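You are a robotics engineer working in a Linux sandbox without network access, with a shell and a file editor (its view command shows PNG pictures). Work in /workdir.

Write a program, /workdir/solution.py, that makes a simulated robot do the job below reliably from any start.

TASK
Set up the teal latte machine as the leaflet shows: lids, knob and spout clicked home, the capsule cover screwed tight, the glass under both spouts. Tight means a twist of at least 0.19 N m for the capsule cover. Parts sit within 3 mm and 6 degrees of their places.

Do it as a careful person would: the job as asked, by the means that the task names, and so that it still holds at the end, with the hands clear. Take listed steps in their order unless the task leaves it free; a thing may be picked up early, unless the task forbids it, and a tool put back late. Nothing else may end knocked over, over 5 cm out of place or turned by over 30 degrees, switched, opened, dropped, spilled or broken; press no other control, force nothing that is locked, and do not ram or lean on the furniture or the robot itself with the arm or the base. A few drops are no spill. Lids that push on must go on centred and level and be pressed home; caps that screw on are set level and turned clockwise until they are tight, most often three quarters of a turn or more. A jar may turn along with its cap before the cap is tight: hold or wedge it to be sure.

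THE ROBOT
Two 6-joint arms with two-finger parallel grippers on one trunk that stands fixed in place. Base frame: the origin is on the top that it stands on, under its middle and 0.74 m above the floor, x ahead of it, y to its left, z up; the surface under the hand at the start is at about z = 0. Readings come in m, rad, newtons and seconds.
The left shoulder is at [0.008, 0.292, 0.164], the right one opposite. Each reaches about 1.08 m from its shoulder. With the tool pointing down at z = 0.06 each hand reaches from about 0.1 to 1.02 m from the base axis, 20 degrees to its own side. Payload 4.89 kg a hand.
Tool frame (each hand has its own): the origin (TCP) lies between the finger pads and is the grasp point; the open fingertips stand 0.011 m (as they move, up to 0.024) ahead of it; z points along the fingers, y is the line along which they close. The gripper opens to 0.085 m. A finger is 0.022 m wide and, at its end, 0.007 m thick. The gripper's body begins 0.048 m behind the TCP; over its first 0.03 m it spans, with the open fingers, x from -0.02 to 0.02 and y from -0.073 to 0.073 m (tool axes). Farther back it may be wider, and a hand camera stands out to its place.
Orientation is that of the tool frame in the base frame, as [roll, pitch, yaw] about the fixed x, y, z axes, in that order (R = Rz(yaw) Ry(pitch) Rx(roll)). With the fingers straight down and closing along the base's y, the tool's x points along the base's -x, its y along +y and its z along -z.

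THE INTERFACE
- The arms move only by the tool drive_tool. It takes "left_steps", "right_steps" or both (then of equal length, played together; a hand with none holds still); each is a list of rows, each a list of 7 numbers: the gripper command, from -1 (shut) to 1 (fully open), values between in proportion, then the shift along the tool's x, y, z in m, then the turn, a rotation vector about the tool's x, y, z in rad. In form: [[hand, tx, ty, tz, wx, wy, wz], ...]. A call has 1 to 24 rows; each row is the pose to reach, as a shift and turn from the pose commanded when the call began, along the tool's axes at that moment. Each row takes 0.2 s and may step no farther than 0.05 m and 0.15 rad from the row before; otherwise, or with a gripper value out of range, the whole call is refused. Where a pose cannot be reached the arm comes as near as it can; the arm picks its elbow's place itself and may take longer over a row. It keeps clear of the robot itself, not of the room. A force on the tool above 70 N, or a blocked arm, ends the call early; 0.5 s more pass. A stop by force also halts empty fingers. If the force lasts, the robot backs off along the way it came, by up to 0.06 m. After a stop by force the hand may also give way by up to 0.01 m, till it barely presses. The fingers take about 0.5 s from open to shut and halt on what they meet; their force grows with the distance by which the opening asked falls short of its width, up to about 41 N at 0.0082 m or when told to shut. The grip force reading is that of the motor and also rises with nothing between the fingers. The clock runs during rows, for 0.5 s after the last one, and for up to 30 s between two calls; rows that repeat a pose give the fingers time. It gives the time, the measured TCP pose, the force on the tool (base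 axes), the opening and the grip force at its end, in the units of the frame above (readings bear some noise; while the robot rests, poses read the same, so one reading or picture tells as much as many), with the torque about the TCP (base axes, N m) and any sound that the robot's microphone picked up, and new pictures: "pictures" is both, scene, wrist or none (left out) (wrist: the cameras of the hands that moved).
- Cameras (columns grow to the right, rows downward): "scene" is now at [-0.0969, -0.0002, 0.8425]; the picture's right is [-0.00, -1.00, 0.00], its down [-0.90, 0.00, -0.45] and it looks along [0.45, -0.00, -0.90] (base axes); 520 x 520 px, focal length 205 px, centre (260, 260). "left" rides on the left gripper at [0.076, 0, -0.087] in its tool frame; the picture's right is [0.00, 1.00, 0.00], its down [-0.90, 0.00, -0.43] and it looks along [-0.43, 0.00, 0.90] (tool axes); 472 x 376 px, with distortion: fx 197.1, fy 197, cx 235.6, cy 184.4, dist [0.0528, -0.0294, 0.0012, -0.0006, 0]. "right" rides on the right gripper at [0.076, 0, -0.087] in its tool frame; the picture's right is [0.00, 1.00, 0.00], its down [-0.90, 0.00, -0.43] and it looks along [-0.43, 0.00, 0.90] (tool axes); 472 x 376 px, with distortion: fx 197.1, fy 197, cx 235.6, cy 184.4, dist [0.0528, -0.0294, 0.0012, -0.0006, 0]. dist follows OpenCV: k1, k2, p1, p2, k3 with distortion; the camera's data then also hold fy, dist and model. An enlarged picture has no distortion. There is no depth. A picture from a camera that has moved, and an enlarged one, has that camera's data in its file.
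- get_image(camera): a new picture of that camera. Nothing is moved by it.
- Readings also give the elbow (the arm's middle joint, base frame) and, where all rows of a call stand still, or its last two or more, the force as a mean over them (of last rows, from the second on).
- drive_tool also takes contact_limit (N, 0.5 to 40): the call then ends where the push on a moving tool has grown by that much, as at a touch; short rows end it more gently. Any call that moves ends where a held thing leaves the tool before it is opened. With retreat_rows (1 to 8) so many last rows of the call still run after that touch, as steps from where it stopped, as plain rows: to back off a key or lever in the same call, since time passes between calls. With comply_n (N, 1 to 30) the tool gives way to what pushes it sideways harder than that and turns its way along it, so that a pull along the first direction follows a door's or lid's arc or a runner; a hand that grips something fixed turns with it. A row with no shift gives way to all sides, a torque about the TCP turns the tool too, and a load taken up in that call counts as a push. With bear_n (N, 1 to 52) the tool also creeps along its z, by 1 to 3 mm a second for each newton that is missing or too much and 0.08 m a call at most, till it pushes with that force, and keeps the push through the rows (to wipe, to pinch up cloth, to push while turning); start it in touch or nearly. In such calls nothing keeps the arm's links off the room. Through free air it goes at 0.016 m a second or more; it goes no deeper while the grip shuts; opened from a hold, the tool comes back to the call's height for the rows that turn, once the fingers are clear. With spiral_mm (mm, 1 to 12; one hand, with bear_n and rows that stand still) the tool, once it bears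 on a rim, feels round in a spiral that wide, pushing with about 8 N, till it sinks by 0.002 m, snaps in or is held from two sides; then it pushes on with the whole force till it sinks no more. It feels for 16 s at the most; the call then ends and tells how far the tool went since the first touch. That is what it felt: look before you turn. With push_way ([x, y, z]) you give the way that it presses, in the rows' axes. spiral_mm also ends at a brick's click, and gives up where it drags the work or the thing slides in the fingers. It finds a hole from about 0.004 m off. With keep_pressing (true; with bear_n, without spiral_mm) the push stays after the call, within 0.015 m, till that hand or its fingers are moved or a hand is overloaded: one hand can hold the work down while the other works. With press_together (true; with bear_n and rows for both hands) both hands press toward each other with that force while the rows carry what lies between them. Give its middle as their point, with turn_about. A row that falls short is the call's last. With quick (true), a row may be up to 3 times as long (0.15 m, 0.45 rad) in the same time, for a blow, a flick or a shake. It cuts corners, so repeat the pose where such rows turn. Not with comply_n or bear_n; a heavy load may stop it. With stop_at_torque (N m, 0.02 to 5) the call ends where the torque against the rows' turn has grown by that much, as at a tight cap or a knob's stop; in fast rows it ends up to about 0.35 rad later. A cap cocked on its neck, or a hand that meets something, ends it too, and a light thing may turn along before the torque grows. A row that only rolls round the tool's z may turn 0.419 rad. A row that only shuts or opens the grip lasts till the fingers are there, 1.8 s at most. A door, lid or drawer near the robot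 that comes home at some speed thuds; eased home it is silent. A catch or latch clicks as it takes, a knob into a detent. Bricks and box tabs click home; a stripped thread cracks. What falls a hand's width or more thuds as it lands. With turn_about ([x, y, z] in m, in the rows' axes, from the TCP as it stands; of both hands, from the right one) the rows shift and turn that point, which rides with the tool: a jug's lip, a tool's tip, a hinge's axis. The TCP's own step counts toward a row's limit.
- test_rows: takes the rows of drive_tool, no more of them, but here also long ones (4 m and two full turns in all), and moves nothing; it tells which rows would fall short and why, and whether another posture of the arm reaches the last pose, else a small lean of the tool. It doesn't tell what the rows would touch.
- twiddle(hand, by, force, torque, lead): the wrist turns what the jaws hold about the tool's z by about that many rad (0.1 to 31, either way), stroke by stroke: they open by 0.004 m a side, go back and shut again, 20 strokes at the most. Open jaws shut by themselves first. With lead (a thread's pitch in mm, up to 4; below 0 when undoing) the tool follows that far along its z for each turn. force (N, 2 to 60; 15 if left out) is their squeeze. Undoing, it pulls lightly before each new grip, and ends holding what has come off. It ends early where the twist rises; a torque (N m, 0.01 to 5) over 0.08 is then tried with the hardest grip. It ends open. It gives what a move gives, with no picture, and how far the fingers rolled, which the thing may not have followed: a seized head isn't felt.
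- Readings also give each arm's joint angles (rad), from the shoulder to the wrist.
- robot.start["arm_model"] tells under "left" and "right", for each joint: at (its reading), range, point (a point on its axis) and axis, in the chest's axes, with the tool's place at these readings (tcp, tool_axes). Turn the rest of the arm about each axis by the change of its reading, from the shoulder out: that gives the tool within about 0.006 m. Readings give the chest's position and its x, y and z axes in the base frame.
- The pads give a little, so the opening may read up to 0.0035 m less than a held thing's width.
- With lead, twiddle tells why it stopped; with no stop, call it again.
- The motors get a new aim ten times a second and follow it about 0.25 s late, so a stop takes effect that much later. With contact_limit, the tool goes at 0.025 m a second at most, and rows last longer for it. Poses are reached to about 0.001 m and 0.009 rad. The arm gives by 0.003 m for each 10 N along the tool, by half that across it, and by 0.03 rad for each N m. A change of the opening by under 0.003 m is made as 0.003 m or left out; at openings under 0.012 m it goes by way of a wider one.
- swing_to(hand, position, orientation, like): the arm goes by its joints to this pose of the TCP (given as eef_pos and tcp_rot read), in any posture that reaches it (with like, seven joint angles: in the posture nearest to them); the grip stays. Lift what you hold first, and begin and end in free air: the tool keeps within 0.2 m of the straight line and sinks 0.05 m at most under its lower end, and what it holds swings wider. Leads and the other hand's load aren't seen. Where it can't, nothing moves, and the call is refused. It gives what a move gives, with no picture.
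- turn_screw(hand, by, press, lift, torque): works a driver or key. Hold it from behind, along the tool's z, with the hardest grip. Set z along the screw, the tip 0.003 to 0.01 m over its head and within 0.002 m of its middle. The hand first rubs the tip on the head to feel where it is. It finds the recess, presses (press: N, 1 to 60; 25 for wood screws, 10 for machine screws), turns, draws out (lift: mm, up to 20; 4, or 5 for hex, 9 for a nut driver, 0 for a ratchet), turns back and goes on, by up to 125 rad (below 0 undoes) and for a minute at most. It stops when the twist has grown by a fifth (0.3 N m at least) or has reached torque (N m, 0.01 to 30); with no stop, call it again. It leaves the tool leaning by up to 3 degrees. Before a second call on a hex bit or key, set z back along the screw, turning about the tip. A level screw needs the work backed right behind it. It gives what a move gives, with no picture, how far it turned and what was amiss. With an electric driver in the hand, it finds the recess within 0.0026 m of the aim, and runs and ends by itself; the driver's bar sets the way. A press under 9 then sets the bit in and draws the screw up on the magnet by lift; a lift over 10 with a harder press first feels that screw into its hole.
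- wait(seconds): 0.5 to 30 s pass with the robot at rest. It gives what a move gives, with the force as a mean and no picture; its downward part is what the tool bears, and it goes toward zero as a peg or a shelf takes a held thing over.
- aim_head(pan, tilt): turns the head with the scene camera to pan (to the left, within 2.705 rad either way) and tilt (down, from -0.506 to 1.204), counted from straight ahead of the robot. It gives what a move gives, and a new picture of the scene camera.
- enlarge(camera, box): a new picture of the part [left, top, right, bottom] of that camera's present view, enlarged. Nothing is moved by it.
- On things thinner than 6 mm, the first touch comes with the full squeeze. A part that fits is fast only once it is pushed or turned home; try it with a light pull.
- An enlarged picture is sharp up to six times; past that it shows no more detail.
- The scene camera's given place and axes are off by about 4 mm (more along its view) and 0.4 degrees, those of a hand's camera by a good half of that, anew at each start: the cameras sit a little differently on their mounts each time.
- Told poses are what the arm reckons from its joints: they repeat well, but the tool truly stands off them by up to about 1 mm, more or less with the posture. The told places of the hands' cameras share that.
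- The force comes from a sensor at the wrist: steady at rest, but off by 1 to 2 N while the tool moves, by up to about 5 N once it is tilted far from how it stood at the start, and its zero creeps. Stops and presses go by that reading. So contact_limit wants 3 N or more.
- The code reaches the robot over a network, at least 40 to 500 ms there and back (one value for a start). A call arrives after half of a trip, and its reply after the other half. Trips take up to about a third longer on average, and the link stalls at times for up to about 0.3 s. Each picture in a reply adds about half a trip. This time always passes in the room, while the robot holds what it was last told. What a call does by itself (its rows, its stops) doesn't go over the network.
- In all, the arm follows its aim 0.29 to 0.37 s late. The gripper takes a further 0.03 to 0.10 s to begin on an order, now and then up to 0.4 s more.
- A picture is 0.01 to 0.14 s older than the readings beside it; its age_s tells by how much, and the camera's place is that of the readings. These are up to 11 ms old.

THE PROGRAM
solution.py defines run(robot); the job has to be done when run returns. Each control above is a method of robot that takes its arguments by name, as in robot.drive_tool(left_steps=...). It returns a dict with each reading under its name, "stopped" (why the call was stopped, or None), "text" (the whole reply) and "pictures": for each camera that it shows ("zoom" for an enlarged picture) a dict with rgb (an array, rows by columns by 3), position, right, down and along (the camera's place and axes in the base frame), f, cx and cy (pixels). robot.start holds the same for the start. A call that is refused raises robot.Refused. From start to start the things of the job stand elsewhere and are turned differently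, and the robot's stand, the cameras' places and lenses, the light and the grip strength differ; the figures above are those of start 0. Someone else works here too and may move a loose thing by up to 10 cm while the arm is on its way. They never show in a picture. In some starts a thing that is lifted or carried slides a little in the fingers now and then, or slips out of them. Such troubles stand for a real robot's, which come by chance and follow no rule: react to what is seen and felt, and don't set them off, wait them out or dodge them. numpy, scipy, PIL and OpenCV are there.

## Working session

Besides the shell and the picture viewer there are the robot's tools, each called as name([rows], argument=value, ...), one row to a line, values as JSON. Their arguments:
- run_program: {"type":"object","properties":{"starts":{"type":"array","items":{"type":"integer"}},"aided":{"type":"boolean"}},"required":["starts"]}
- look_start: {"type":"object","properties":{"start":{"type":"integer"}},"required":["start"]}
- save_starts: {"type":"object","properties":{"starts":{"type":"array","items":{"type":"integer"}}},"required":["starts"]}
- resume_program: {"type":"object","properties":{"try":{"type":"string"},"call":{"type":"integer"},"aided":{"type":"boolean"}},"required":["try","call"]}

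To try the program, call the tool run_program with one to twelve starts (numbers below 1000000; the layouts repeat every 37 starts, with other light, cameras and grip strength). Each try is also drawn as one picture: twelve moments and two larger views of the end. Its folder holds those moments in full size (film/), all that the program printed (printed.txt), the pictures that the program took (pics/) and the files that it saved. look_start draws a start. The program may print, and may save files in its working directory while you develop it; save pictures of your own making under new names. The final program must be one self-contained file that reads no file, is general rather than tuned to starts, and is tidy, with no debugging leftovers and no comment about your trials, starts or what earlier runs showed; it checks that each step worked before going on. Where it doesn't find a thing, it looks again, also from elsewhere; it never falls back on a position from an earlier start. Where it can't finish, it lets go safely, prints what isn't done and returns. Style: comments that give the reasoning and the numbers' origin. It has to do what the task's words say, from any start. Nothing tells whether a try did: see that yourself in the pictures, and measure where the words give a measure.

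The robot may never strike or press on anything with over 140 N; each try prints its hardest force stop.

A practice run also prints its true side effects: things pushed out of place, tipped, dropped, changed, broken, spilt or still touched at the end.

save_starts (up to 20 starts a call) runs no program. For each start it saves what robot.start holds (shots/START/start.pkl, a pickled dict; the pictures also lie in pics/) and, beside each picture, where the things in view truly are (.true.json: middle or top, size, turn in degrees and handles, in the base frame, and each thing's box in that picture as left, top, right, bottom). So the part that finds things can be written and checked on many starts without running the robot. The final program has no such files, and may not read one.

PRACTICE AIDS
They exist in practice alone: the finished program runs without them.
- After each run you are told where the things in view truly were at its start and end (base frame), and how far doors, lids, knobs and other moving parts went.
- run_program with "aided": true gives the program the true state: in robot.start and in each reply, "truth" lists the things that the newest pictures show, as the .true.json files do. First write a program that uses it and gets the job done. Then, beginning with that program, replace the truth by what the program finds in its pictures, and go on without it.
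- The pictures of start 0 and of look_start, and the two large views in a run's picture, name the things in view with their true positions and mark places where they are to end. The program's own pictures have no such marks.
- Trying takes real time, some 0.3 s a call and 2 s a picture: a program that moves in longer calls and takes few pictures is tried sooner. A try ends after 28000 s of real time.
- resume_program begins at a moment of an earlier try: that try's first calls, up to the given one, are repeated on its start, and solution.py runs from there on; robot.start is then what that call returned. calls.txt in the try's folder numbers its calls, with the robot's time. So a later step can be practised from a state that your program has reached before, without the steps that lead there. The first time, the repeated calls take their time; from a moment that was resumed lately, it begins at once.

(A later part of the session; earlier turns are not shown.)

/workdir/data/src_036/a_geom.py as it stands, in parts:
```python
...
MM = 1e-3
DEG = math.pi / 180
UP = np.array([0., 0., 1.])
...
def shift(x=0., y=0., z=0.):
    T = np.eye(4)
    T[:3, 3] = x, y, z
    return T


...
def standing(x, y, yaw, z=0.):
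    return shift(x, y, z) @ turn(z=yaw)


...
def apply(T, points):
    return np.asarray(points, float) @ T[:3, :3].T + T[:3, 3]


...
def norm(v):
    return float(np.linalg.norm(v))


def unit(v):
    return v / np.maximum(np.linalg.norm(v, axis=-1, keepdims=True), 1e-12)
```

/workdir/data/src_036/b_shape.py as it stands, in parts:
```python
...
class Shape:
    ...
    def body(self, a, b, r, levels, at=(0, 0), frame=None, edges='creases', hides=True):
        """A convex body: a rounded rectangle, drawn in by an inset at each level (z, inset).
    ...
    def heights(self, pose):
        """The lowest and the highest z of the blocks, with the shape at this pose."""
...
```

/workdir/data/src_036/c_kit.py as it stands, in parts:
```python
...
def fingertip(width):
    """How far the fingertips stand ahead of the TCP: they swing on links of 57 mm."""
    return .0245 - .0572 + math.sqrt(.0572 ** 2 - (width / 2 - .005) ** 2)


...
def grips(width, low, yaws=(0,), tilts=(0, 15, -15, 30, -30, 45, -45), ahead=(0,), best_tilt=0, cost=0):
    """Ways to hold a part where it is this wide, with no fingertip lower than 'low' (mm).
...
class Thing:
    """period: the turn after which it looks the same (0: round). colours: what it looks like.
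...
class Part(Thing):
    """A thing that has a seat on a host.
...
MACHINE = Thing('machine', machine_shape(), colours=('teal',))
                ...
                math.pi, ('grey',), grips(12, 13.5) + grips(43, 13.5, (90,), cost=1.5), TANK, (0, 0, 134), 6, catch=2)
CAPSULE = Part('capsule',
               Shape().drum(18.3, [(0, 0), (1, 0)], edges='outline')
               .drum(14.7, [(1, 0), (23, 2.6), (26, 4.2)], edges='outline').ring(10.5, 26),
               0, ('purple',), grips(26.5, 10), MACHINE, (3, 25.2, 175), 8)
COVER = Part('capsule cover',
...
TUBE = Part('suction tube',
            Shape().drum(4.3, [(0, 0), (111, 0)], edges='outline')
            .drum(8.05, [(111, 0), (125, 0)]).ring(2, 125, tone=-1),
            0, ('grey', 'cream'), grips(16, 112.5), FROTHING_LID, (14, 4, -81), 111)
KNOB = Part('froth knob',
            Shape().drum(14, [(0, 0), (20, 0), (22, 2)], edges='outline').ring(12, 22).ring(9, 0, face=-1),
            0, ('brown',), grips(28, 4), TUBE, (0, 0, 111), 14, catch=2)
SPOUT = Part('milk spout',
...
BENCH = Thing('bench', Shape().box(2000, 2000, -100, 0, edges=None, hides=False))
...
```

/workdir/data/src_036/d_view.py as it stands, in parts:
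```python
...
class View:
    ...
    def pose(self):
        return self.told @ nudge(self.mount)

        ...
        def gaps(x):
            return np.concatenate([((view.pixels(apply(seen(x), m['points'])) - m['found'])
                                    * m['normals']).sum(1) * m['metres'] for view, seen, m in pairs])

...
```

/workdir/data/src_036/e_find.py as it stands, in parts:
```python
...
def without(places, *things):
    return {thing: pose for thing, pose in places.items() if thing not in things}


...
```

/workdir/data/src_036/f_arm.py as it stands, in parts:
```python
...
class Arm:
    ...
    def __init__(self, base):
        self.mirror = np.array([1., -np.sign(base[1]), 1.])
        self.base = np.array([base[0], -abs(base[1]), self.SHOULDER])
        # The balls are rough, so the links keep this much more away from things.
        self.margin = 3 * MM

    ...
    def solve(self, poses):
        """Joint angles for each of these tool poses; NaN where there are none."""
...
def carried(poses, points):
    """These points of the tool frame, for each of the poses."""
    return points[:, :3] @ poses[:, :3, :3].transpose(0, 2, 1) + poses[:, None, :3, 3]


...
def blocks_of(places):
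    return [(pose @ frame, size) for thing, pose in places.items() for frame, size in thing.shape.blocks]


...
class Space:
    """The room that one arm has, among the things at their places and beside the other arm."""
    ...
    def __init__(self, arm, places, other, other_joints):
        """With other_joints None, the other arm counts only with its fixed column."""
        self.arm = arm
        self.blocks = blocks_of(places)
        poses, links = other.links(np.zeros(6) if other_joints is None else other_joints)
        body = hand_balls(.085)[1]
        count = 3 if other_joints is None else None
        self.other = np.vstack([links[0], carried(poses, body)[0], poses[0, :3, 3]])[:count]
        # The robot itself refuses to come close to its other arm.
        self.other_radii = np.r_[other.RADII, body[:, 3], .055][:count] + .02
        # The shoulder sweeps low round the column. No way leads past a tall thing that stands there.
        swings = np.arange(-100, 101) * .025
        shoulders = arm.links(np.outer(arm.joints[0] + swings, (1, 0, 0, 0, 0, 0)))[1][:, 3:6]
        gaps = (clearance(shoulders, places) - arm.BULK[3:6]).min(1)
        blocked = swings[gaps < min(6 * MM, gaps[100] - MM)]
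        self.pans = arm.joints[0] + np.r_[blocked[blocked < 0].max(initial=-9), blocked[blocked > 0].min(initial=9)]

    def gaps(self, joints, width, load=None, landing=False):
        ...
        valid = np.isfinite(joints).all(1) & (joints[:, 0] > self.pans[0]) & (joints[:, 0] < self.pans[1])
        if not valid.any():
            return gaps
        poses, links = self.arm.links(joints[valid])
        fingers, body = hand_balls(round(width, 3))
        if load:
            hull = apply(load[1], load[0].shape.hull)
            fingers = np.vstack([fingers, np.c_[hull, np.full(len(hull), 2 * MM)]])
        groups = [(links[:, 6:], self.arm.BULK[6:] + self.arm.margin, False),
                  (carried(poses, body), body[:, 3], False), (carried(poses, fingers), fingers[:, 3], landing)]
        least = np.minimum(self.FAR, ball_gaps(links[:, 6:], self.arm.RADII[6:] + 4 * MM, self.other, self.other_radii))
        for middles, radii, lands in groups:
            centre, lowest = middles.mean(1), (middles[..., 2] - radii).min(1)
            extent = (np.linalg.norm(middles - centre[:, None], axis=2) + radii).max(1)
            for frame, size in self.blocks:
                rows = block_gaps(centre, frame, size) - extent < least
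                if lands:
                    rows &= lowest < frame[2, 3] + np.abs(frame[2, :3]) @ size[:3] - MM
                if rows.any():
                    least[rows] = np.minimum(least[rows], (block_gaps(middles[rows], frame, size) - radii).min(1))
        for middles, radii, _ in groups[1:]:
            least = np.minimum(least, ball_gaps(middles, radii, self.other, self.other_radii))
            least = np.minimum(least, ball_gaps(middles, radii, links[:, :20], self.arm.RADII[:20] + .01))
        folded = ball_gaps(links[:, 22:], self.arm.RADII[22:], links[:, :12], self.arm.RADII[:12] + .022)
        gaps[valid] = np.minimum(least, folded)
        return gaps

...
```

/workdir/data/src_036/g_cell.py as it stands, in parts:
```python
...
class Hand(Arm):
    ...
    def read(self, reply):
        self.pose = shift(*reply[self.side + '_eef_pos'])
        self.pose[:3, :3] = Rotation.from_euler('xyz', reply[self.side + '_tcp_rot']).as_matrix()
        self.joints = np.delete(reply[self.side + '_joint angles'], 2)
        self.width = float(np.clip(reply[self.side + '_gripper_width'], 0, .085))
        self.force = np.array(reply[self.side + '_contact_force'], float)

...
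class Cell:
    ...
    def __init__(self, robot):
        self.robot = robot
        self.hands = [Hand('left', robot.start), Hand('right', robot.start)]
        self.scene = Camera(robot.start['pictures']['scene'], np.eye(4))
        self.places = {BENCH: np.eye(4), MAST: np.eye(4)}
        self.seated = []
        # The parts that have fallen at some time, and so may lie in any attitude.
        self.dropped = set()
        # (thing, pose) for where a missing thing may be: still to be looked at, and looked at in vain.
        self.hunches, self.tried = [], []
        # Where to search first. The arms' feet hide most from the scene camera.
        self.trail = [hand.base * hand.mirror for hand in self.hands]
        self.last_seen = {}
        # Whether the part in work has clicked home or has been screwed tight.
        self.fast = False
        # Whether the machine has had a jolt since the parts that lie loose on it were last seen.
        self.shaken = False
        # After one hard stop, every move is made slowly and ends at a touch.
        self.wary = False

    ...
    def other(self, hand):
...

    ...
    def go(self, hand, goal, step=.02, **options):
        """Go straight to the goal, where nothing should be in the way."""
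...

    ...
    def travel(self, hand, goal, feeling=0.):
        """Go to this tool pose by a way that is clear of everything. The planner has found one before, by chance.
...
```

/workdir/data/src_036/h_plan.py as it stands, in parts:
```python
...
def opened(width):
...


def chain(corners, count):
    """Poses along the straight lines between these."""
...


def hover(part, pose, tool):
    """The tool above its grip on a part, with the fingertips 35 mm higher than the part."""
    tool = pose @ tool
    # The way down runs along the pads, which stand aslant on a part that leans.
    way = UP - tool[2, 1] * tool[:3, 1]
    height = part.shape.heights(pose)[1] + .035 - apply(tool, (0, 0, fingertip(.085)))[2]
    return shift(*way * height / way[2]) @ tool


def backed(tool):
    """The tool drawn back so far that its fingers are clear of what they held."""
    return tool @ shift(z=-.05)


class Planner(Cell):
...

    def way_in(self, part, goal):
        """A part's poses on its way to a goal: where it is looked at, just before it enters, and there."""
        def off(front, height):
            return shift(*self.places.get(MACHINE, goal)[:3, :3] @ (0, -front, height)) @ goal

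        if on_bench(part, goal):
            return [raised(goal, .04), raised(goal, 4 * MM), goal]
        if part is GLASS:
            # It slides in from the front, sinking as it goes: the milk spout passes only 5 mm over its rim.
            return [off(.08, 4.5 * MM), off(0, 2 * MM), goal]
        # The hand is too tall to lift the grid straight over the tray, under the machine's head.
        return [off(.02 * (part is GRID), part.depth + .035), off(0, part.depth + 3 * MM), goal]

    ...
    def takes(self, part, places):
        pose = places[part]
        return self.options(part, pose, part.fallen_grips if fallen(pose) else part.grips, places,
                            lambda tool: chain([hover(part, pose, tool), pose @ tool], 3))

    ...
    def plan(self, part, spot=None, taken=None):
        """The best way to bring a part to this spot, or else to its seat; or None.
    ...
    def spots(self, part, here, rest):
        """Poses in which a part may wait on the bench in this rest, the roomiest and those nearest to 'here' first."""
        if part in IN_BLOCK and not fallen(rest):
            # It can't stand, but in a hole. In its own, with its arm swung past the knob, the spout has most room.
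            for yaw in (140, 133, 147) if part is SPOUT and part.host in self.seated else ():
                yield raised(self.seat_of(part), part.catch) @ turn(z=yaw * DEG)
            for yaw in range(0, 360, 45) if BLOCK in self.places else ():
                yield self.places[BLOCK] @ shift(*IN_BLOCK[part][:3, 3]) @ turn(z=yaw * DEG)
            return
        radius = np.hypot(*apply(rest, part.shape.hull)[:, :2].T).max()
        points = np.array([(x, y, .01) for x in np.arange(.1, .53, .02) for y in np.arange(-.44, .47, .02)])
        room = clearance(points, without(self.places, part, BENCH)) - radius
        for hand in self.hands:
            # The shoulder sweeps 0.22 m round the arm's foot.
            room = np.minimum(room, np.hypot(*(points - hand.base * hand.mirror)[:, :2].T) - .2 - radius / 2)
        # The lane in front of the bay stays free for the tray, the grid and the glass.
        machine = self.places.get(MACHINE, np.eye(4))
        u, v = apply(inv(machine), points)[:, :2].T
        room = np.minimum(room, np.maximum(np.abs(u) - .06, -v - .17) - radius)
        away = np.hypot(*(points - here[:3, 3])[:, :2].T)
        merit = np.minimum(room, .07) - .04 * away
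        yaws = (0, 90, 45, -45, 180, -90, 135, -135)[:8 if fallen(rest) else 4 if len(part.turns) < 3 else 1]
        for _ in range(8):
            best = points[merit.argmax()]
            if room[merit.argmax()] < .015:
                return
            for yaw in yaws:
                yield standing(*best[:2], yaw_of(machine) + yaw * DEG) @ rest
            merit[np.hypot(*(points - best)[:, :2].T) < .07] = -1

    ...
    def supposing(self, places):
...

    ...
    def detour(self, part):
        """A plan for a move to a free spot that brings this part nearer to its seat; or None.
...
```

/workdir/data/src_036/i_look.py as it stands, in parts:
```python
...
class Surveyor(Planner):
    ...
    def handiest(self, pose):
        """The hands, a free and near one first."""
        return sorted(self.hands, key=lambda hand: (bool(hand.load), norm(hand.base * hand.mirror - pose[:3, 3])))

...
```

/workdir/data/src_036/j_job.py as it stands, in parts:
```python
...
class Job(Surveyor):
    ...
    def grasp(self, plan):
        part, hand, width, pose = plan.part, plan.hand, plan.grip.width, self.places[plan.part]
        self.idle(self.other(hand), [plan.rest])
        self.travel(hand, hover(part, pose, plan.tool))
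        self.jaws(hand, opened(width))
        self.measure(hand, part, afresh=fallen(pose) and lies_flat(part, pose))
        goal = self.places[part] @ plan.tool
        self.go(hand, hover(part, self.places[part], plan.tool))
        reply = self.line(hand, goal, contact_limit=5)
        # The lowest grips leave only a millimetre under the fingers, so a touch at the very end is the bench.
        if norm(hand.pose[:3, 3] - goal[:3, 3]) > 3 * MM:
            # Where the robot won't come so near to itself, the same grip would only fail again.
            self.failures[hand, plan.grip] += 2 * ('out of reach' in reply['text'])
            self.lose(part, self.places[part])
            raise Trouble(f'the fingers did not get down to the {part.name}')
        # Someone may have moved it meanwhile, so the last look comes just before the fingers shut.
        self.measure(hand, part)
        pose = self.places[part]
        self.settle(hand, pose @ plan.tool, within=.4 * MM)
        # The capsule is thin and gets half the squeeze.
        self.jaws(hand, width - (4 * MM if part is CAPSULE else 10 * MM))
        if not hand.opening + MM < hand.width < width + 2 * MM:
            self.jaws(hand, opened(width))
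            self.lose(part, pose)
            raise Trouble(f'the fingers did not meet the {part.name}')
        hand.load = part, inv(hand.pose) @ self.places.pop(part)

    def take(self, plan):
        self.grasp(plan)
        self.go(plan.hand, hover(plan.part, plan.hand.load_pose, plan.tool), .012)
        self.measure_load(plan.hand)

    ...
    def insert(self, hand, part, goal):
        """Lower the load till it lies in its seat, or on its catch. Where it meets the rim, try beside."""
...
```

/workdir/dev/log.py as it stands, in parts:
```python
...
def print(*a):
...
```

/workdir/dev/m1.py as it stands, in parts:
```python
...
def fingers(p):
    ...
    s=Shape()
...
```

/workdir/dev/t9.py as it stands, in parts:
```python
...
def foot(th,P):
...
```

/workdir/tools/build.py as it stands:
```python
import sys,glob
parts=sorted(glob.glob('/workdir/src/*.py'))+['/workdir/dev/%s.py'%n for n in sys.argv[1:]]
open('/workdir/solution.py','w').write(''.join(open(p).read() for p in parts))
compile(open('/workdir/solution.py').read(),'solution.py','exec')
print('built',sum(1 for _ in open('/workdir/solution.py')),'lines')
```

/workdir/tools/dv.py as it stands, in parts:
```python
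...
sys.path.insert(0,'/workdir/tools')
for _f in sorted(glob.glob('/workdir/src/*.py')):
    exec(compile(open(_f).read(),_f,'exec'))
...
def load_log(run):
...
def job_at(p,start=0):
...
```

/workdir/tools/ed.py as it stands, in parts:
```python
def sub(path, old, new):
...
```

```bash
cd /workdir && python3 - <<'EOF'
import sys; sys.path.insert(0,'tools')
from ed import *
sub('src/f_arm.py',"""        self.base = np.array([base[0], -abs(base[1]), self.SHOULDER])
""","""        self.base = np.array([base[0], -abs(base[1]), self.SHOULDER])
        self.foot = np.array([base[0], base[1], 0.])
""")
sub('src/f_arm.py',"""        self.blocks = blocks_of(places)
        poses, links = other""","""        self.blocks = blocks_of(places)
        # test_rows shows that the robot counts a collar round each foot to its body, 30 to 86 mm over the bench.
        self.collars = [(shift(*each.foot + .058 * UP), np.array([104, 104, 28, 104]) * MM) for each in (arm, other)]
        poses, links = other""")
sub('src/f_arm.py',"""        groups = [(links[:, 6:], self.arm.BULK[6:] + self.arm.margin, False),
                  (carried(poses, body), body[:, 3], False), (carried(poses, fingers), fingers[:, 3], landing)]
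""","""        groups = [(links[:, 6:], self.arm.BULK[6:] + self.arm.margin, self.blocks, False),
                  (carried(poses, body), body[:, 3], self.blocks + self.collars, False),
                  (carried(poses, fingers), fingers[:, 3], self.blocks + self.collars, landing)]
""")
sub('src/f_arm.py',"for middles, radii, lands in groups:","for middles, radii, blocks, lands in groups:")
sub('src/f_arm.py',"            for frame, size in self.blocks:\n                rows","            for frame, size in blocks:\n                rows")
sub('src/f_arm.py',"for middles, radii, _ in groups[1:]:","for middles, radii, *_ in groups[1:]:")
sub('src/g_cell.py',"[hand.base * hand.mirror for hand in self.hands]","[hand.foot for hand in self.hands]")
sub('src/h_plan.py',"(points - hand.base * hand.mirror)","(points - hand.foot)")
sub('src/i_look.py',"norm(hand.base * hand.mirror - pose[:3, 3])","norm(hand.foot - pose[:3, 3])")
s=open('src/h_plan.py').read()
a=s.index("def hover("); b=s.index("def backed(")
s=s[:a]+s[b:]
s=s.replace('''    def way_in(self, part, goal):''','''    def hover(self, part, pose, tool):
        """The tool above its grip on a part, with the fingertips 35 mm higher than the part."""
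        tool = pose @ tool
        tip = apply(tool, (0, 0, fingertip(.085)))
        # Next to an arm's foot the hand comes in from the side, under the collar.
        outward = min(((tip - hand.foot) * (1, 1, 0) for hand in self.hands), key=norm)
        way = UP + unit(outward) * np.clip((.15 - norm(outward)) / .015, 0, 3)
        # The way runs along the pads, which stand aslant on a part that leans.
        way -= way @ tool[:3, 1] * tool[:3, 1]
        return shift(*way * (part.shape.heights(pose)[1] + .035 - tip[2]) / max(way[2], .5)) @ tool

    def way_in(self, part, goal):''')
s=s.replace("chain([hover(part","chain([self.hover(part")
open('src/h_plan.py','w').write(s)
sub('src/j_job.py',"self.travel(hand, hover(","self.travel(hand, self.hover(")
sub('src/j_job.py',"self.go(hand, hover(","self.go(hand, self.hover(")
sub('src/j_job.py',"self.go(plan.hand, hover(","self.go(plan.hand, self.hover(")
sub('src/c_kit.py',"0, ('purple',), grips(26.5, 10), MACHINE","0, ('purple',), grips(26.5, 10) + grips(27, 3, tilts=FLAT, cost=3), MACHINE")
sub('src/c_kit.py',"0, ('brown',), grips(28, 4), TUBE","0, ('brown',), grips(28, 4) + grips(28, 3, tilts=FLAT, cost=3), TUBE")
EOF
grep -n "^TRAY = " -B6 src/c_kit.py; grep -n "def unit" -A4 src/a_geom.py; sed -n 1,33p src/c_kit.py
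```

```text
190-    for hole in ((-26, -13), (14, 4)):
191-        shape.ring(8.3, 30, hole, -1).ring(6, 30, hole, 1).ring(4.8, 30, hole, -1)
192-    return shape
193-
194-
195-MACHINE = Thing('machine', machine_shape(), colours=('teal',))
196:TRAY = Part('drip tray',
94:def unit(v):
95-    return v / np.maximum(np.linalg.norm(v, axis=-1, keepdims=True), 1e-12)
96-


# ------------------------------------------------------------- the gripper
# Sizes in mm and tool axes, measured in pictures that one hand took of the other.

def fingertip(width):
    """How far the fingertips stand ahead of the TCP: they swing on links of 57 mm."""
    return .0245 - .0572 + math.sqrt(.0572 ** 2 - (width / 2 - .005) ** 2)


def finger_joints(width):
    """Half the opening, the fingertip's z, and the (y, z) of the joints of a finger's links."""
    half, tip = width / 2 / MM, fingertip(width) / MM
    knuckle = np.array([57, -64]) + np.array([7, -25]) * width / .085
    return half, tip, np.array([(13, -80), (half + 8, tip - 43), (half + 26, tip - 51), knuckle, (35, -90)])


@functools.lru_cache
def hand_shape(width):
    """What the hand hides from the cameras."""
    half, tip, joints = finger_joints(width)
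    shape = Shape().body(18, 34, 12, [(-100, 0), (-50, 4)], edges=None).drum(38, [(-200, 0), (-100, 0)], edges=None)
    for side in (-1, 1):
        shape.box(10.5, 3.3, tip - 38, tip - 1, (0, side * (half + 4)), edges=None)
        shape.box(8, 3, tip - 40, tip - 6, (0, side * (half + 10)), edges=None)
        for (a, b), depth in zip(zip(joints, joints[1:]), (18, 13, 13, 13)):
            y, z = b - a
            frame = shift(0, side * a[0] * MM, a[1] * MM) @ turn(x=math.atan2(-side * y, z))
            shape.box(depth, 6, -3, math.hypot(y, z) + 3, frame=frame, edges=None)
    return shape


@functools.lru_cache
```

```bash
cd /workdir && python3 - <<'EOF'
import sys; sys.path.insert(0,'tools')
from ed import *
s=open('src/c_kit.py').read().replace("tilts=FLAT,","tilts=GRAZING,")
s=s.replace("MACHINE = Thing('machine'","# Small parts can get under the collar round an arm's foot. Only a hand that is tilted this far fetches them out.\nGRAZING = (60, -60, -75)\nMACHINE = Thing('machine'")
open('src/c_kit.py','w').write(s)
EOF
awk 'length>120' src/*.py; python3 tools/build.py names log res24
```

```text
built 2804 lines
```

resume_program(try="036_start24", call=401, aided=true)

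```text
start 24: the program ran to its end; ended at 757 s after 46 calls; force stops 0; side effects: none; picture: runs/041_start24/film.png
truly, at the start (base frame, m): teal latte machine middle [0.408, -0.068, 0.092], turned -88.0 degrees; small drip tray middle [0.515, 0.286, 0.012], turned -86.0 degrees; drip grid middle [0.204, -0.214, 0.007], turned -7.0 degrees; tall water tank middle [0.19, -0.088, 0.07], turned 153.0 degrees; purple coffee capsule middle [0.116, -0.257, 0.013], turned 165.0 degrees; short milk container middle [0.51, -0.464, 0.048], turned 26.0 degrees; suction tube middle [0.335, -0.371, 0.069], turned -112.0 degrees; latte glass middle [0.171, 0.197, 0.038], turned 149.0 degrees; water tank lid middle [0.402, 0.164, 0.013], turned -180.0 degrees; capsule cover middle [0.209, 0.101, 0.023], turned 90.0 degrees; frothing lid middle [0.278, -0.487, 0.015], turned -38.0 degrees; froth knob middle [0.213, -0.009, 0.011], turned -172.0 degrees; milk spout middle [0.361, -0.304, 0.038], turned -112.0 degrees; leaflet middle [0.622, -0.07, 0.233], turned -91.0 degrees; letter d middle [0.443, -0.546, 0.038], turned -90.0 degrees; letter e middle [0.443, -0.592, 0.038], turned -90.0 degrees
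truly, at the end (base frame, m): teal latte machine middle [0.408, -0.068, 0.092], turned -88.0 degrees; small drip tray middle [0.362, -0.073, 0.02], turned 92.0 degrees; drip grid middle [0.362, -0.073, 0.033], turned 92.0 degrees; tall water tank middle [0.425, 0.023, 0.082], turned 92.0 degrees; purple coffee capsule middle [0.129, -0.346, 0.013], turned -68.0 degrees; short milk container middle [0.51, -0.464, 0.048], turned 26.0 degrees; suction tube middle [0.335, -0.371, 0.069], turned -112.0 degrees; latte glass middle [0.171, 0.197, 0.038], turned 149.0 degrees; water tank lid middle [0.425, 0.023, 0.159], turned 92.0 degrees; capsule cover middle [0.209, 0.101, 0.023], turned 90.0 degrees; frothing lid middle [0.278, -0.487, 0.015], turned -38.0 degrees; froth knob middle [0.213, -0.009, 0.011], turned -172.0 degrees; milk spout middle [0.361, -0.304, 0.038], turned -112.0 degrees; leaflet middle [0.622, -0.07, 0.233], turned -91.0 degrees; drying block middle [0.352, -0.328, 0.018], turned -112.0 degrees; letter d middle [0.443, -0.546, 0.038], turned -90.0 degrees
#43 Giving up: the capsule could not be fitted.
calls 43 time 757 cpu 41
```

```bash
cd /workdir && cat > /tmp/e.py <<'EOF'
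exec(open('/workdir/tools/dv.py').read())
np.set_printoptions(precision=3)
L=load_log('041')
p=L[-1]; j=job_at(p)
print(j.places.get(CAPSULE))
j.places[CAPSULE]=standing(.130,-.347,0)
pose=j.places[CAPSULE]; h=j.hands[1]
print(j.takes(CAPSULE,j.places).keys())
sp=Space(h,without(j.places,CAPSULE),j.other(h),None)
bare=Space(h,{BENCH:np.eye(4)},j.other(h),None)
for g in CAPSULE.grips:
    best=[]
    for k,spin in enumerate(CAPSULE.turns):
        line=chain([j.hover(CAPSULE,pose,spin@g.tool),pose@spin@g.tool],3)
        q=h.solve(line)
        best.append((sp.gaps(q,opened(g.width),landing=True).min(),k*15,sp.gaps(q,opened(g.width),landing=True)*1e3,bare.gaps(q,opened(g.width),landing=True)*1e3,q[-1]))
    print(round(math.asin(g.tool[2,0])/-DEG),g.width,max(best,key=lambda b:b[0])[1:])
EOF
python3 /tmp/e.py
```

```text
None
dict_keys([])
0 0.0265 (0, array([-1000., -1000., -1000., -1000.]), array([-1000., -1000., -1000., -1000.]), array([nan, nan, nan, nan, nan, nan]))
15 0.0265 (0, array([-1000., -1000., -1000., -1000.]), array([-1000., -1000., -1000., -1000.]), array([nan, nan, nan, nan, nan, nan]))
-15 0.0265 (0, array([  -16.653, -1000.   , -1000.   , -1000.   ]), array([  -16.653, -1000.   , -1000.   , -1000.   ]), array([nan, nan, nan, nan, nan, nan]))
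30 0.0265 (0, array([-1000., -1000., -1000., -1000.]), array([-1000., -1000., -1000., -1000.]), array([nan, nan, nan, nan, nan, nan]))
-30 0.0265 (0, array([   15.195,    -3.438,   -31.156, -1000.   ]), array([   24.242,    -3.438,   -31.156, -1000.   ]), array([nan, nan, nan, nan, nan, nan]))
45 0.0265 (225, array([37.453, 47.065, 22.721, -1.131]), array([50.   , 48.193, 22.721, -1.131]), array([ 0.311, -0.128,  2.624,  1.769,  1.9  ,  2.793]))
-45 0.0265 (45, array([37.453, 48.956, 22.721, -1.131]), array([50.   , 50.   , 22.721, -1.131]), array([ 0.311, -0.128,  2.624,  1.769,  1.9  , -0.348]))
60 0.027 (270, array([ 23.732,   9.803,  -4.126, -18.055]), array([ 23.732,   9.803,  -4.126, -18.055]), array([0.899, 0.148, 2.576, 1.789, 2.14 , 2.763]))
-60 0.027 (60, array([ 8.78 , 23.2  , 25.159,  1.478]), array([50.   , 44.109, 25.159,  1.478]), array([ 0.555,  0.179,  2.513,  1.701,  1.992, -0.262]))
-75 0.027 (90, array([  3.562,   2.718,   0.459, -14.179]), array([ 29.735,  15.097,   0.459, -14.179]), array([ 0.953,  0.409,  2.45 ,  1.606,  2.164, -0.182]))
```

```bash
cd /workdir && python3 - <<'EOF'
s=open('src/c_kit.py').read()
s=s.replace("""# Small parts can get under the collar round an arm's foot. Only a hand that is tilted this far fetches them out.
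GRAZING = (60, -60, -75)
""","""# Small parts can get under the collar round an arm's foot. Only a low grip with such a tilt fetches them out.
GRAZING = (45, -45, 60, -60, -75)
""")
open('src/c_kit.py','w').write(s)
EOF
cat > /tmp/e.py <<'EOF'
exec(open('/workdir/tools/dv.py').read())
import time
np.set_printoptions(precision=3)
L=load_log('041')
p=L[-1]; j=job_at(p)
for thing in (CAPSULE,KNOB):
  for az in (0,25,46,70,90,110):
    row=[]
    for d in (.09,.095,.101,.11,.12,.135,.15,.17):
        if d<.075+thing.radius: row.append('   '); continue
        k=j.supposing({**j.places,thing:standing(.06+d*math.cos(az*DEG),-.42+d*math.sin(az*DEG),0)})
        row.append('%3d'%len(k.takes(thing,k.places)))
    print(thing.name,az,*row)
j.places[CAPSULE]=standing(.130,-.347,0)
t=time.time(); pl=j.plan(CAPSULE) or j.detour(CAPSULE); print(time.time()-t, pl and (pl.hand.side,pl.grip.tilt,pl.spot))
EOF
python3 /tmp/e.py
```

```text
capsule 0       0   0   3   7  10  11  12
capsule 25       0   1   3   8  14  16  14
capsule 46       0   0   6  11  14  15  16
capsule 70       0   1   5  12  14  16  16
capsule 90       0   0   6  10  15  16  17
capsule 110       0   0   3   6  14  17  17
froth knob 0   0   0   0   3   7  10  11  12
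froth knob 25   0   0   1   6   7  14  16  14
froth knob 46   0   0   0   6  12  14  15  16
froth knob 70   0   0   1  10  11  14  16  16
froth knob 90   0   0   2   5  11  15  16  17
froth knob 110   0   0   0   5   7  15  17  17
1.1111454963684082 None
```

```bash
cd /workdir && cat > /tmp/e.py <<'EOF'
exec(open('/workdir/tools/dv.py').read())
np.set_printoptions(precision=1)
L=load_log('041')
p=L[-1]; j=job_at(p)
j.places[CAPSULE]=standing(.130,-.347,0)
pose=j.places[CAPSULE]; h=j.hands[1]
sp=Space(h,without(j.places,CAPSULE),j.other(h),None)
bare=Space(h,{BENCH:np.eye(4)},j.other(h),None)
none=Space(h,{},j.other(h),None)
for g in CAPSULE.grips[7:]:
    for k,spin in enumerate(CAPSULE.turns):
        if k*15%180 not in (30,45,60): continue
        line=chain([j.hover(CAPSULE,pose,spin@g.tool),pose@spin@g.tool],3)
        q=h.solve(line)
        if np.isfinite(q).all(): print(round(math.asin(g.tool[2,0])/-DEG),k*15,*[s.gaps(q,opened(g.width),landing=True)*1e3 for s in (sp,bare,none)])
EOF
python3 /tmp/e.py
```

```text
45 210 [32.1 27.1 22.6  0.2] [50.  45.9 22.6  0.2] [50.  50.  22.6  0.2]
45 225 [22.9 38.5 29.   2.3] [50.  45.9 29.   2.3] [50.  50.  29.   2.3]
45 240 [50.  45.9 23.8  1.1] [50.  45.9 23.8  1.1] [50.  50.  23.8  1.1]
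-45 30 [48.  50.  22.6  0.2] [50.  50.  22.6  0.2] [50.  50.  22.6  0.2]
-45 45 [22.9 38.5 29.   2.3] [50.  50.  29.   2.3] [50.  50.  29.   2.3]
-45 60 [50.  50.  23.8  1.1] [50.  50.  23.8  1.1] [50.  50.  23.8  1.1]
60 240 [  8.8   9.8  -4.1 -18.1] [ 23.7   9.8  -4.1 -18.1] [50.  50.  25.2  1.5]
-60 30 [11.6 24.6 24.   1.4] [50.  44.1 24.   1.4] [50.  50.  24.   1.4]
-60 45 [-32.2 -30.6   2.    4.2] [50.  44.1 30.2  4.2] [50.  50.  30.2  4.2]
-60 60 [ 8.8 23.2 25.2  1.5] [50.  44.1 25.2  1.5] [50.  50.  25.2  1.5]
-75 30 [ -6.4   9.6   0.5 -26.3] [ 29.7  15.1   0.5 -14.2] [50.  50.  26.8  3.2]
-75 45 [-47.9 -31.9  -8.8 -14.2] [ 29.7  15.1   0.5 -14.2] [50.  50.  32.9  4.6]
-75 60 [-14.7   4.4   0.5 -14.2] [ 29.7  15.1   0.5 -14.2] [50.  50.  27.9  3.7]
```

```bash
cd /workdir && python3 - <<'EOF'
import sys; sys.path.insert(0,'tools')
from ed import *
sub('src/c_kit.py',"""# Small parts can get under the collar round an arm's foot. Only a low grip with such a tilt fetches them out.
GRAZING = (45, -45, 60, -60, -75)
""","")
sub('src/c_kit.py',"grips(28, 4) + grips(28, 3, tilts=GRAZING, cost=3)","grips(28, 4)")
sub('src/c_kit.py',"grips(27, 3, tilts=GRAZING, cost=3)","grips(27, 3, tilts=(45, -45, -60), cost=3)")
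sub('src/c_kit.py',"CAPSULE = Part('capsule',","# The low grips fetch it out from under the collar round an arm's foot.\nCAPSULE = Part('capsule',")
sub('src/f_arm.py',"30 to 86 mm over","31 to 85 mm over")
sub('src/f_arm.py',"[104, 104, 28, 104]","[103, 103, 27, 103]")
EOF
awk 'length>120' src/*.py; python3 tools/build.py names log res24
```

```text
built 2803 lines
```

resume_program(try="036_start24", call=401, aided=true)

```text
start 24: the program ran to its end; ended at 844 s after 107 calls; force stops 0; side effects: none; picture: runs/042_start24/film.png
truly, at the start (base frame, m): teal latte machine middle [0.408, -0.068, 0.092], turned -88.0 degrees; small drip tray middle [0.515, 0.286, 0.012], turned -86.0 degrees; drip grid middle [0.204, -0.214, 0.007], turned -7.0 degrees; tall water tank middle [0.19, -0.088, 0.07], turned 153.0 degrees; purple coffee capsule middle [0.116, -0.257, 0.013], turned 165.0 degrees; short milk container middle [0.51, -0.464, 0.048], turned 26.0 degrees; suction tube middle [0.335, -0.371, 0.069], turned -112.0 degrees; latte glass middle [0.171, 0.197, 0.038], turned 149.0 degrees; water tank lid middle [0.402, 0.164, 0.013], turned -180.0 degrees; capsule cover middle [0.209, 0.101, 0.023], turned 90.0 degrees; frothing lid middle [0.278, -0.487, 0.015], turned -38.0 degrees; froth knob middle [0.213, -0.009, 0.011], turned -172.0 degrees; milk spout middle [0.361, -0.304, 0.038], turned -112.0 degrees; leaflet middle [0.622, -0.07, 0.233], turned -91.0 degrees; letter d middle [0.443, -0.546, 0.038], turned -90.0 degrees; letter e middle [0.443, -0.592, 0.038], turned -90.0 degrees
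truly, at the end (base frame, m): teal latte machine middle [0.408, -0.068, 0.092], turned -88.0 degrees; small drip tray middle [0.362, -0.073, 0.02], turned 92.0 degrees; drip grid middle [0.362, -0.073, 0.033], turned 92.0 degrees; tall water tank middle [0.425, 0.023, 0.082], turned 92.0 degrees; purple coffee capsule middle [0.434, -0.07, 0.188], turned -93.0 degrees; short milk container middle [0.51, -0.464, 0.048], turned 26.0 degrees; suction tube middle [0.335, -0.371, 0.069], turned -112.0 degrees; latte glass middle [0.171, 0.197, 0.038], turned 149.0 degrees; water tank lid middle [0.425, 0.023, 0.159], turned 92.0 degrees; capsule cover middle [0.209, 0.101, 0.023], turned 90.0 degrees; frothing lid middle [0.278, -0.487, 0.015], turned -38.0 degrees; froth knob middle [0.213, -0.009, 0.011], turned -172.0 degrees; milk spout middle [0.361, -0.304, 0.038], turned -112.0 degrees; leaflet middle [0.622, -0.07, 0.233], turned -91.0 degrees; drying block middle [0.352, -0.328, 0.018], turned -112.0 degrees; letter d middle [0.443, -0.546, 0.038], turned -90.0 degrees
calls 104 time 844 cpu 54
```

```bash
cd /workdir && grep -v review runs/042_start24/trace.txt | sed -n '/== detour/,$p' | cut -c1-230 | head -50; grep -n -B1 -A3 "^CAPSULE = " src/c_kit.py; ls tools
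```

```text
#42 t=748 == detour capsule
#42 t=748 == take capsule [right cost 14.5 tilt -45 w 27 BENCH]
    #45 measure capsule met 0.75 moved [ 0.73  1.8  -0.13] [-0.    0.01  0.06] vs truth [ 1.09 -0.08 -0.13] -0.0
    #48 measure capsule met 0.79 moved [-0.48  0.05  0.13] [ 0.01 -0.01 -0.  ] vs truth [ 0.61 -0.03  0.13] 0.0
    #55 measure_load capsule met 0.88 moved [-0.54 -0.16  1.83] [ 0.02 -0.05 -0.1 ] vs truth [0.55 0.5  1.72] 0.0
    #61 search 1 rests, 1 views, 1.2 s
        0.85 leaflet [621.14 -69.13   0.  ] lean 0 vs truth [-0.86  0.87  0.  ] -0.3
        0.85 leaflet [621.13 -69.14   0.  ] lean 0 vs truth [-0.87  0.86  0.  ] -0.3
        0.49 leaflet [ 618.67 -318.76    0.  ] lean 0 vs truth [  -3.33 -248.76    0.  ] 0.3
#61 t=778 == hand_on capsule [right cost 14.5 tilt -45 w 27 BENCH] 
#61 t=778 == set_down right 
    #64 measure_load capsule met 0.88 moved [-0.05  0.    0.05] [-0.02  0.   -0.  ] vs truth [1.2  0.19 1.56] 0.0
    #66 t=793 drive_tool right p=[ 134.3 -131.3   27.4] F=[-0.5  2.9  0.1] M=[-0.28  0.02  0.31] w=26.1 ff=17.5 stopped in row 6 (right hand): TOUCH
#68 t=797 == lose capsule 
    #73 search 1 rests, 1 views, 0.9 s
        0.83 leaflet [621.24 -69.3    0.  ] lean 0 vs truth [-0.76  0.7   0.  ] 0.1
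        0.75 leaflet [635.48 -66.32   0.  ] lean 0 vs truth [13.48  3.68  0.  ] -0.4
        0.58 leaflet [621.57  19.1    0.  ] lean 0 vs truth [-0.43 89.1   0.  ] -0.0
    #74 identify capsule -> 0.74 capsule [ 120.05 -140.22    0.  ] lean 0 vs truth [ 1.05 -0.22  0.  ] -0.0
#74 t=797 == take capsule [right cost 4.4 tilt 0 w 26]
    #77 measure capsule met 0.77 moved [-1.27 -1.15 -0.14] [ 0.    0.   -0.03] vs truth [-0.21 -1.37 -0.14] 0.0
    #80 measure capsule met 0.72 moved [ 0.09  0.11 -0.15] [0.   0.   0.02] vs truth [-0.12 -1.26 -0.15] 0.0
    #83 measure_load capsule met 0.80 moved [ 0.06 -0.12 -0.22] [0.01 0.01 0.  ] vs truth [-0.19 -1.2  -0.42] -0.0
#90 t=814 == hand_on capsule [right cost 4.4 tilt 0 w 26] 
#90 t=814 == put capsule [right cost 2.7 tilt 0 w 26]
    #93 measure_load capsule met 0.78 moved [-0.   -0.06 -0.13] [0.   0.02 0.  ] vs truth [-0.3  -0.39 -0.25] -0.0
    #94 whole met 0.72 x [ 0.14  0.32 -0.17  0.07  0.05 -0.24]
    #94 whole met 0.72 x [ 0.14  0.32 -0.17  0.07  0.05 -0.24]
    #94 whole met 0.72 x [ 0.14  0.33 -0.17  0.07  0.05 -0.24]
    #94 whole met 0.72 x [ 0.15  0.32 -0.17  0.07  0.05 -0.24]
    #100 t=837 drive_tool right p=[433.  -70.1 208.9] F=[-0.1  0.1 -0.3] M=[ 0.   -0.04  0.03] w=26.4 ff=17.6 stopped in row 13 (right hand): TOUCH
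    capsule: load - goal [-0.1  -0.11 -0.16] F=[-0.1  0.1 -0.3]
#102 t=840 == finish right capsule 
    #103 check capsule met 0.86 moved [-0.22 -0.06 -0.03] [ 0.08  0.28 -0.03] vs truth [-0.94 -0.18 -0.32] -0.0
#103 t=840 == wind_up
#103 t=840 == back_off
#103 t=840 == back_off
214-# The low grips fetch it out from under the collar round an arm's foot.
215:CAPSULE = Part('capsule',
216-               Shape().drum(18.3, [(0, 0), (1, 0)], edges='outline')
217-               .drum(14.7, [(1, 0), (23, 2.6), (26, 4.2)], edges='outline').ring(10.5, 26),
218-               0, ('purple',), grips(26.5, 10) + grips(27, 3, tilts=(45, -45, -60), cost=3), MACHINE, (3, 25.2, 175), 8)
build.py
crop.py
dims.py
dv.py
ed.py
layouts.py
mets.py
mklay.py
mont.py
showlog.py
tri.py
```

```bash
cd /workdir && cat tools/layouts.py tools/mklay.py; ls shots | tr '\n' ' '; ls data; grep -l "detour" dev/*.py | xargs ls -lt | head -5; nproc
```

```text
import json
_L=json.load(open('/workdir/data/layouts.json'))
def layout(i): return _L[str(i)]
# Keep the first truth of each logged aided run as a layout for offline planning.
exec(open('/workdir/tools/dv.py').read())
import json,re
out=json.load(open('/workdir/data/layouts.json')) if os.path.exists('/workdir/data/layouts.json') else {}
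for f in sorted(glob.glob('/workdir/runs/%s*/log.pkl'%sys.argv[1])):
    i=int(re.search(r'start(\d+)',f)[1])%37
    T={}
    for p in pickle.load(open(f,'rb')):
        for n,t in p['truth'].items(): T.setdefault(n,t)
    if all(k in true_places(T.values()) for k in PARTS+[BLOCK]): out.setdefault(str(i),T)
    else: print(i,'incomplete',[k.name for k in PARTS+[BLOCK] if k not in true_places(T.values())]); out.setdefault(str(i),T)
json.dump(out,open('/workdir/data/layouts.json','w')); print(sorted(map(int,out)))
0 1 10 11 2 3 4 5 6 7 8 9 att.pkl
att_a.pkl
att_b.pkl
att_s.pkl
cases013.pkl
cases014.pkl
layouts.json
lying.pkl
propped.pkl
seat_cases.pkl
seats.pkl
solution_036.py
src_016
src_017
src_020
src_024
src_025
src_027
src_033
src_035
src_036
-rw-r--r-- 1 agent agent 1465 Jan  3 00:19 dev/w3.py
-rw-r--r-- 1 agent agent 1246 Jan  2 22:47 dev/w2.py
-rw-r--r-- 1 agent agent 9183 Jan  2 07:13 dev/log.py
-rw-r--r-- 1 agent agent 1917 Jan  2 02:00 dev/t50.py
-rw-r--r-- 1 agent agent  996 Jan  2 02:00 dev/t95.py
2
```

```bash
cd /workdir && cat dev/t50.py dev/t95.py dev/w3.py; python3 -c "
import json; print(sorted(map(int,json.load(open('data/layouts.json')))))"
```

```text
__name__='x'
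exec(open('/workdir/dev/t2.py').read())
def drop(j,part,rest,r):
    a,b=j.places[part][:2,3],j.places[MACHINE][:2,3]
    for _ in range(1000):
        xy=a+(b-a)*r.uniform(0,1)+r.normal(0,.04,2)
        T=standing(*xy,r.uniform(0,6.28))@rest
        if clearance(apply(T,part.shape.hull),without(j.places,part,BENCH)).min()>.004 and xy[0]>.1: return T
names=sys.argv[2].split(','); N=int(sys.argv[1])
for part in PARTS:
  if not any(n in part.name for n in names): continue
  for k,(rest,_) in enumerate(part.falls):
    res=[]
    if round(lean_of(rest)/DEG) in (75,98) or (len(sys.argv)>3 and lean_of(rest)<2): continue
    for seed in range(N):
        r=np.random.default_rng(seed*100+k); i=(seed*5+k)%12
        j=Job(Fake(0)); j.places.update(true_places(layout(i).values()))
        if part not in j.places: j.places[part]=standing(.3,.3,0)
        for q in PARTS[:PARTS.index(part)]: j.places[q]=j.places[q.host]@q.seat; j.seated.append(q)
        for h in j.hands: h.joints=j.rests(h)[0]
        j.places[part]=T0=drop(j,part,rest,r); j.dropped.add(part); t=time.time(); notes=[]
        gap=clearance(apply(T0,part.shape.hull),without(j.places,part,BENCH)).min()
        for _ in range(7):
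            p=j.plan(part) or j.detour(part)
            if not p: notes.append('NONE'); break
            G=goal_of(j,p); j.other(p.hand).joints=p.rest; p.hand.joints=p.hand.solve(backed(G@p.tool))[0]; j.places[p.part]={75:standing(*G[:2,3],yaw_of(G)),98:standing(*G[:2,3],yaw_of(G)+r.uniform(0,6))@SPOUT.falls[r.integers(2)][0]}.get(round(lean_of(G)/DEG),G)
            if p.spot is None: notes.append('seat'); break
            notes.append(f'{lean_of(G)/DEG:.0f}' if p.part is part else p.part.name)
        else: notes.append('LOOP')
        res.append(f"{'>'.join(notes)}({gap*1e3:.0f}mm {time.time()-t:.0f}s)")
    print(f'{part.name:14s} fall {k} lean {lean_of(rest)/DEG:.0f}:',*res,flush=True)
__name__='x'
exec(open('/workdir/dev/t2.py').read())
for i in map(int,sys.argv[1:]):
    j=Job(Fake(0)); j.places.update(true_places(layout(i).values()))
    for h in j.hands: h.joints=j.rests(h)[0]
    out=[]
    for part in PARTS:
        if part not in j.places: out.append(f'{part.name}: unknown'); j.places[part]=j.places[part.host]@part.seat; j.seated.append(part); continue
        for _ in range(5):
            t=time.time(); p=j.choose(part) if False else (j.plan(part) or j.detour(part))
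            if not p: out.append(part.name+' NONE'); break
            G=goal_of(j,p); j.other(p.hand).joints=p.rest; p.hand.joints=p.hand.solve(backed(G@p.tool))[0]; j.places[p.part]=G
            out.append(f"{p.part.name.split()[-1]}{'*' if p.spot is not None else ''} {p.hand.side[0]} {p.cost:.1f} t{p.grip.tilt:.0f} {time.time()-t:.1f}s")
            if p.spot is None: break
        j.places[part]=j.places[part.host]@part.seat; j.seated.append(part)
    print(i,' | '.join(out),flush=True)
import sys; sys.path.insert(0,'tools')
from dv import *
L=load_log('033_start314')
for p in L:
    if p.get('grid') and p['n'] in (669,719,752) :
        j=job_at(p)
        print(p['n'],j.places[MACHINE][:3,3],yaw_of(j.places[MACHINE])/DEG,[(t.name,np.round(P[:2,3],2)) for t,P in j.places.items() if t not in j.seated])
        machine, fingers = j.places[MACHINE], hand_balls(0)[0]
        for h in j.hands:
            rows=[]
            for lean in (0,6,12,22,35,50):
              row=[]
              for spin in (0,45,-45,90,-90,135,-135,180):
                tool = tool_at((3 * MM, 0, .018), 90 * DEG, lean * DEG, 0) @ turn(z=spin * DEG)
                middles = apply(tool, fingers[:, :3])
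                foremost = (middles[:, 1] + fingers[:, 3])[middles[:, 2] < .032].max()
                way=[machine @ shift(0, -.082 - foremost - front, height) @ tool for front, height in ((TRAY_OUT + 6 * MM, .05), (TRAY_OUT + 6 * MM, 0), (0, 0))]
                space = Space(h, without(j.places, TRAY,GRID), j.other(h), None)
                g=[space.line_gaps([[w]],0)[0]*1e3 for w in way]
                row.append('/'.join(f'{x:4.0f}' for x in g))
              print(h.side,lean,' | '.join(row))
        j.seated.remove(GRID); j.places[GRID]=j.places[GRID]@shift(-.003,0,.003)@turn(y=7*DEG)
        pl=j.plan(GRID) or j.detour(GRID)
        print(pl and (pl.part.name,pl.hand.side,pl.grip.tilt,pl.cost,pl.spot is not None), len(j.takes(GRID,j.places)))
[0, 1, 2, 3, 4, 5, 6, 7, 8, 9, 10, 11, 12, 13, 14, 15, 16, 17, 18, 19, 20, 21, 22, 23]
```

```bash
cd /workdir && head -12 dev/t2.py; export OMP_NUM_THREADS=1 OPENBLAS_NUM_THREADS=1; mkdir -p /tmp/old && sed 's#/workdir/src/#/workdir/data/src_036/#' tools/dv.py > /tmp/old/dv.py && sed 's#/workdir/tools/dv.py#/tmp/old/dv.py#; s#/workdir/src/#/workdir/data/src_036/#' dev/t2.py > /tmp/old/t2.py && sed 's#/workdir/dev/t2.py#/tmp/old/t2.py#' dev/t95.py > /tmp/old/t95.py && (timeout 560 python3 /tmp/old/t95.py $(seq 0 23) > /tmp/old.txt 2>&1 & timeout 560 python3 dev/t95.py $(seq 0 23) > /tmp/new.txt 2>&1; wait); wc -l /tmp/old.txt /tmp/new.txt; diff <(sed 's/ [0-9.]*s\b//g' /tmp/old.txt | tr '|' '\n') <(sed 's/ [0-9.]*s\b//g' /tmp/new.txt | tr '|' '\n') | head -60; grep -c NONE /tmp/old.txt /tmp/new.txt
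```

```text
exec(open('/workdir/tools/dv.py').read())
from layouts import layout
import time
def goal_of(j,p): return (j.seat_of(p.part) if p.spot is None else p.spot)@p.spin
def show(j,part,p,t,tag=''):
    G=goal_of(j,p); T=G@p.tool; m=inv(j.places[MACHINE])@T
    print(f'  {tag}{part.name:15s} cost {p.cost:5.1f} {p.hand.side:5s} rest {p.rest[0]/DEG:4.0f},{p.rest[1]:.1f} tilt {math.asin(T[2,0])/-DEG:4.0f} w {p.grip.width*1e3:.0f} cam dir {yaw_of(m)/DEG:5.0f} goal {G[:2,3]*1e3} t {time.time()-t:.1f}')
def play(j,quiet=False):
    notes=[]
    for h in j.hands: h.joints=j.rests(h)[0]
    for part in PARTS:
        for _ in range(6):
  18 /tmp/old.txt
  18 /tmp/new.txt
  36 total
25c25
< 2 tray* r 11.1 t30 
---
> 2 tray* r 17.8 t30 
29c29
<  lid r 5.5 t15 
---
>  lid r 5.1 t15 
31c31
<  cover r 5.6 t0 
---
>  cover r 5.9 t0 
33c33
<  lid l 6.4 t0 
---
>  lid l 6.5 t0 
54c54
<  lid* l 6.3 t30 
---
>  lid* l 6.9 t30 
75c75
<  glass l 5.1 t60
---
>  glass l 5.5 t60
113c113
<  glass l 6.2 t52
---
>  glass l 6.3 t52
127,128c127,128
<  grid r 5.9 t26 
<  tank r 2.6 t0 
---
>  grid r 6.0 t26 
>  tank r 2.9 t0 
198c198
<  glass l 7.0 t60
---
>  glass l 6.6 t60
202,203c202,203
<  tank l 3.1 t0 
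<  lid r 7.0 t0 
---
>  tank l 3.5 t15 
>  lid r 6.6 t0 
207c207
<  lid l 7.9 t15 
---
>  lid l 9.6 t15 
211c211
<  glass l 6.7 t52
---
>  glass l 6.4 t60
213,214c213,214
<  grid r 7.3 t26 
<  tank r 2.0 t0 
---
>  grid l 7.1 t26 
>  tank l 2.1 t0 
223c223
<  glass l 6.4 t60
/tmp/old.txt:0
/tmp/new.txt:0
```

```bash
cd /workdir && python3 tools/build.py && md5sum solution.py && awk 'length>120' solution.py | wc -l && python3 -m pyflakes solution.py 2>/dev/null | head; rm -rf data/src_043 && cp -r src data/src_043
```

```text
built 2618 lines
d6c85bba1a30bdcc4599224fe818bc00  solution.py
0
```

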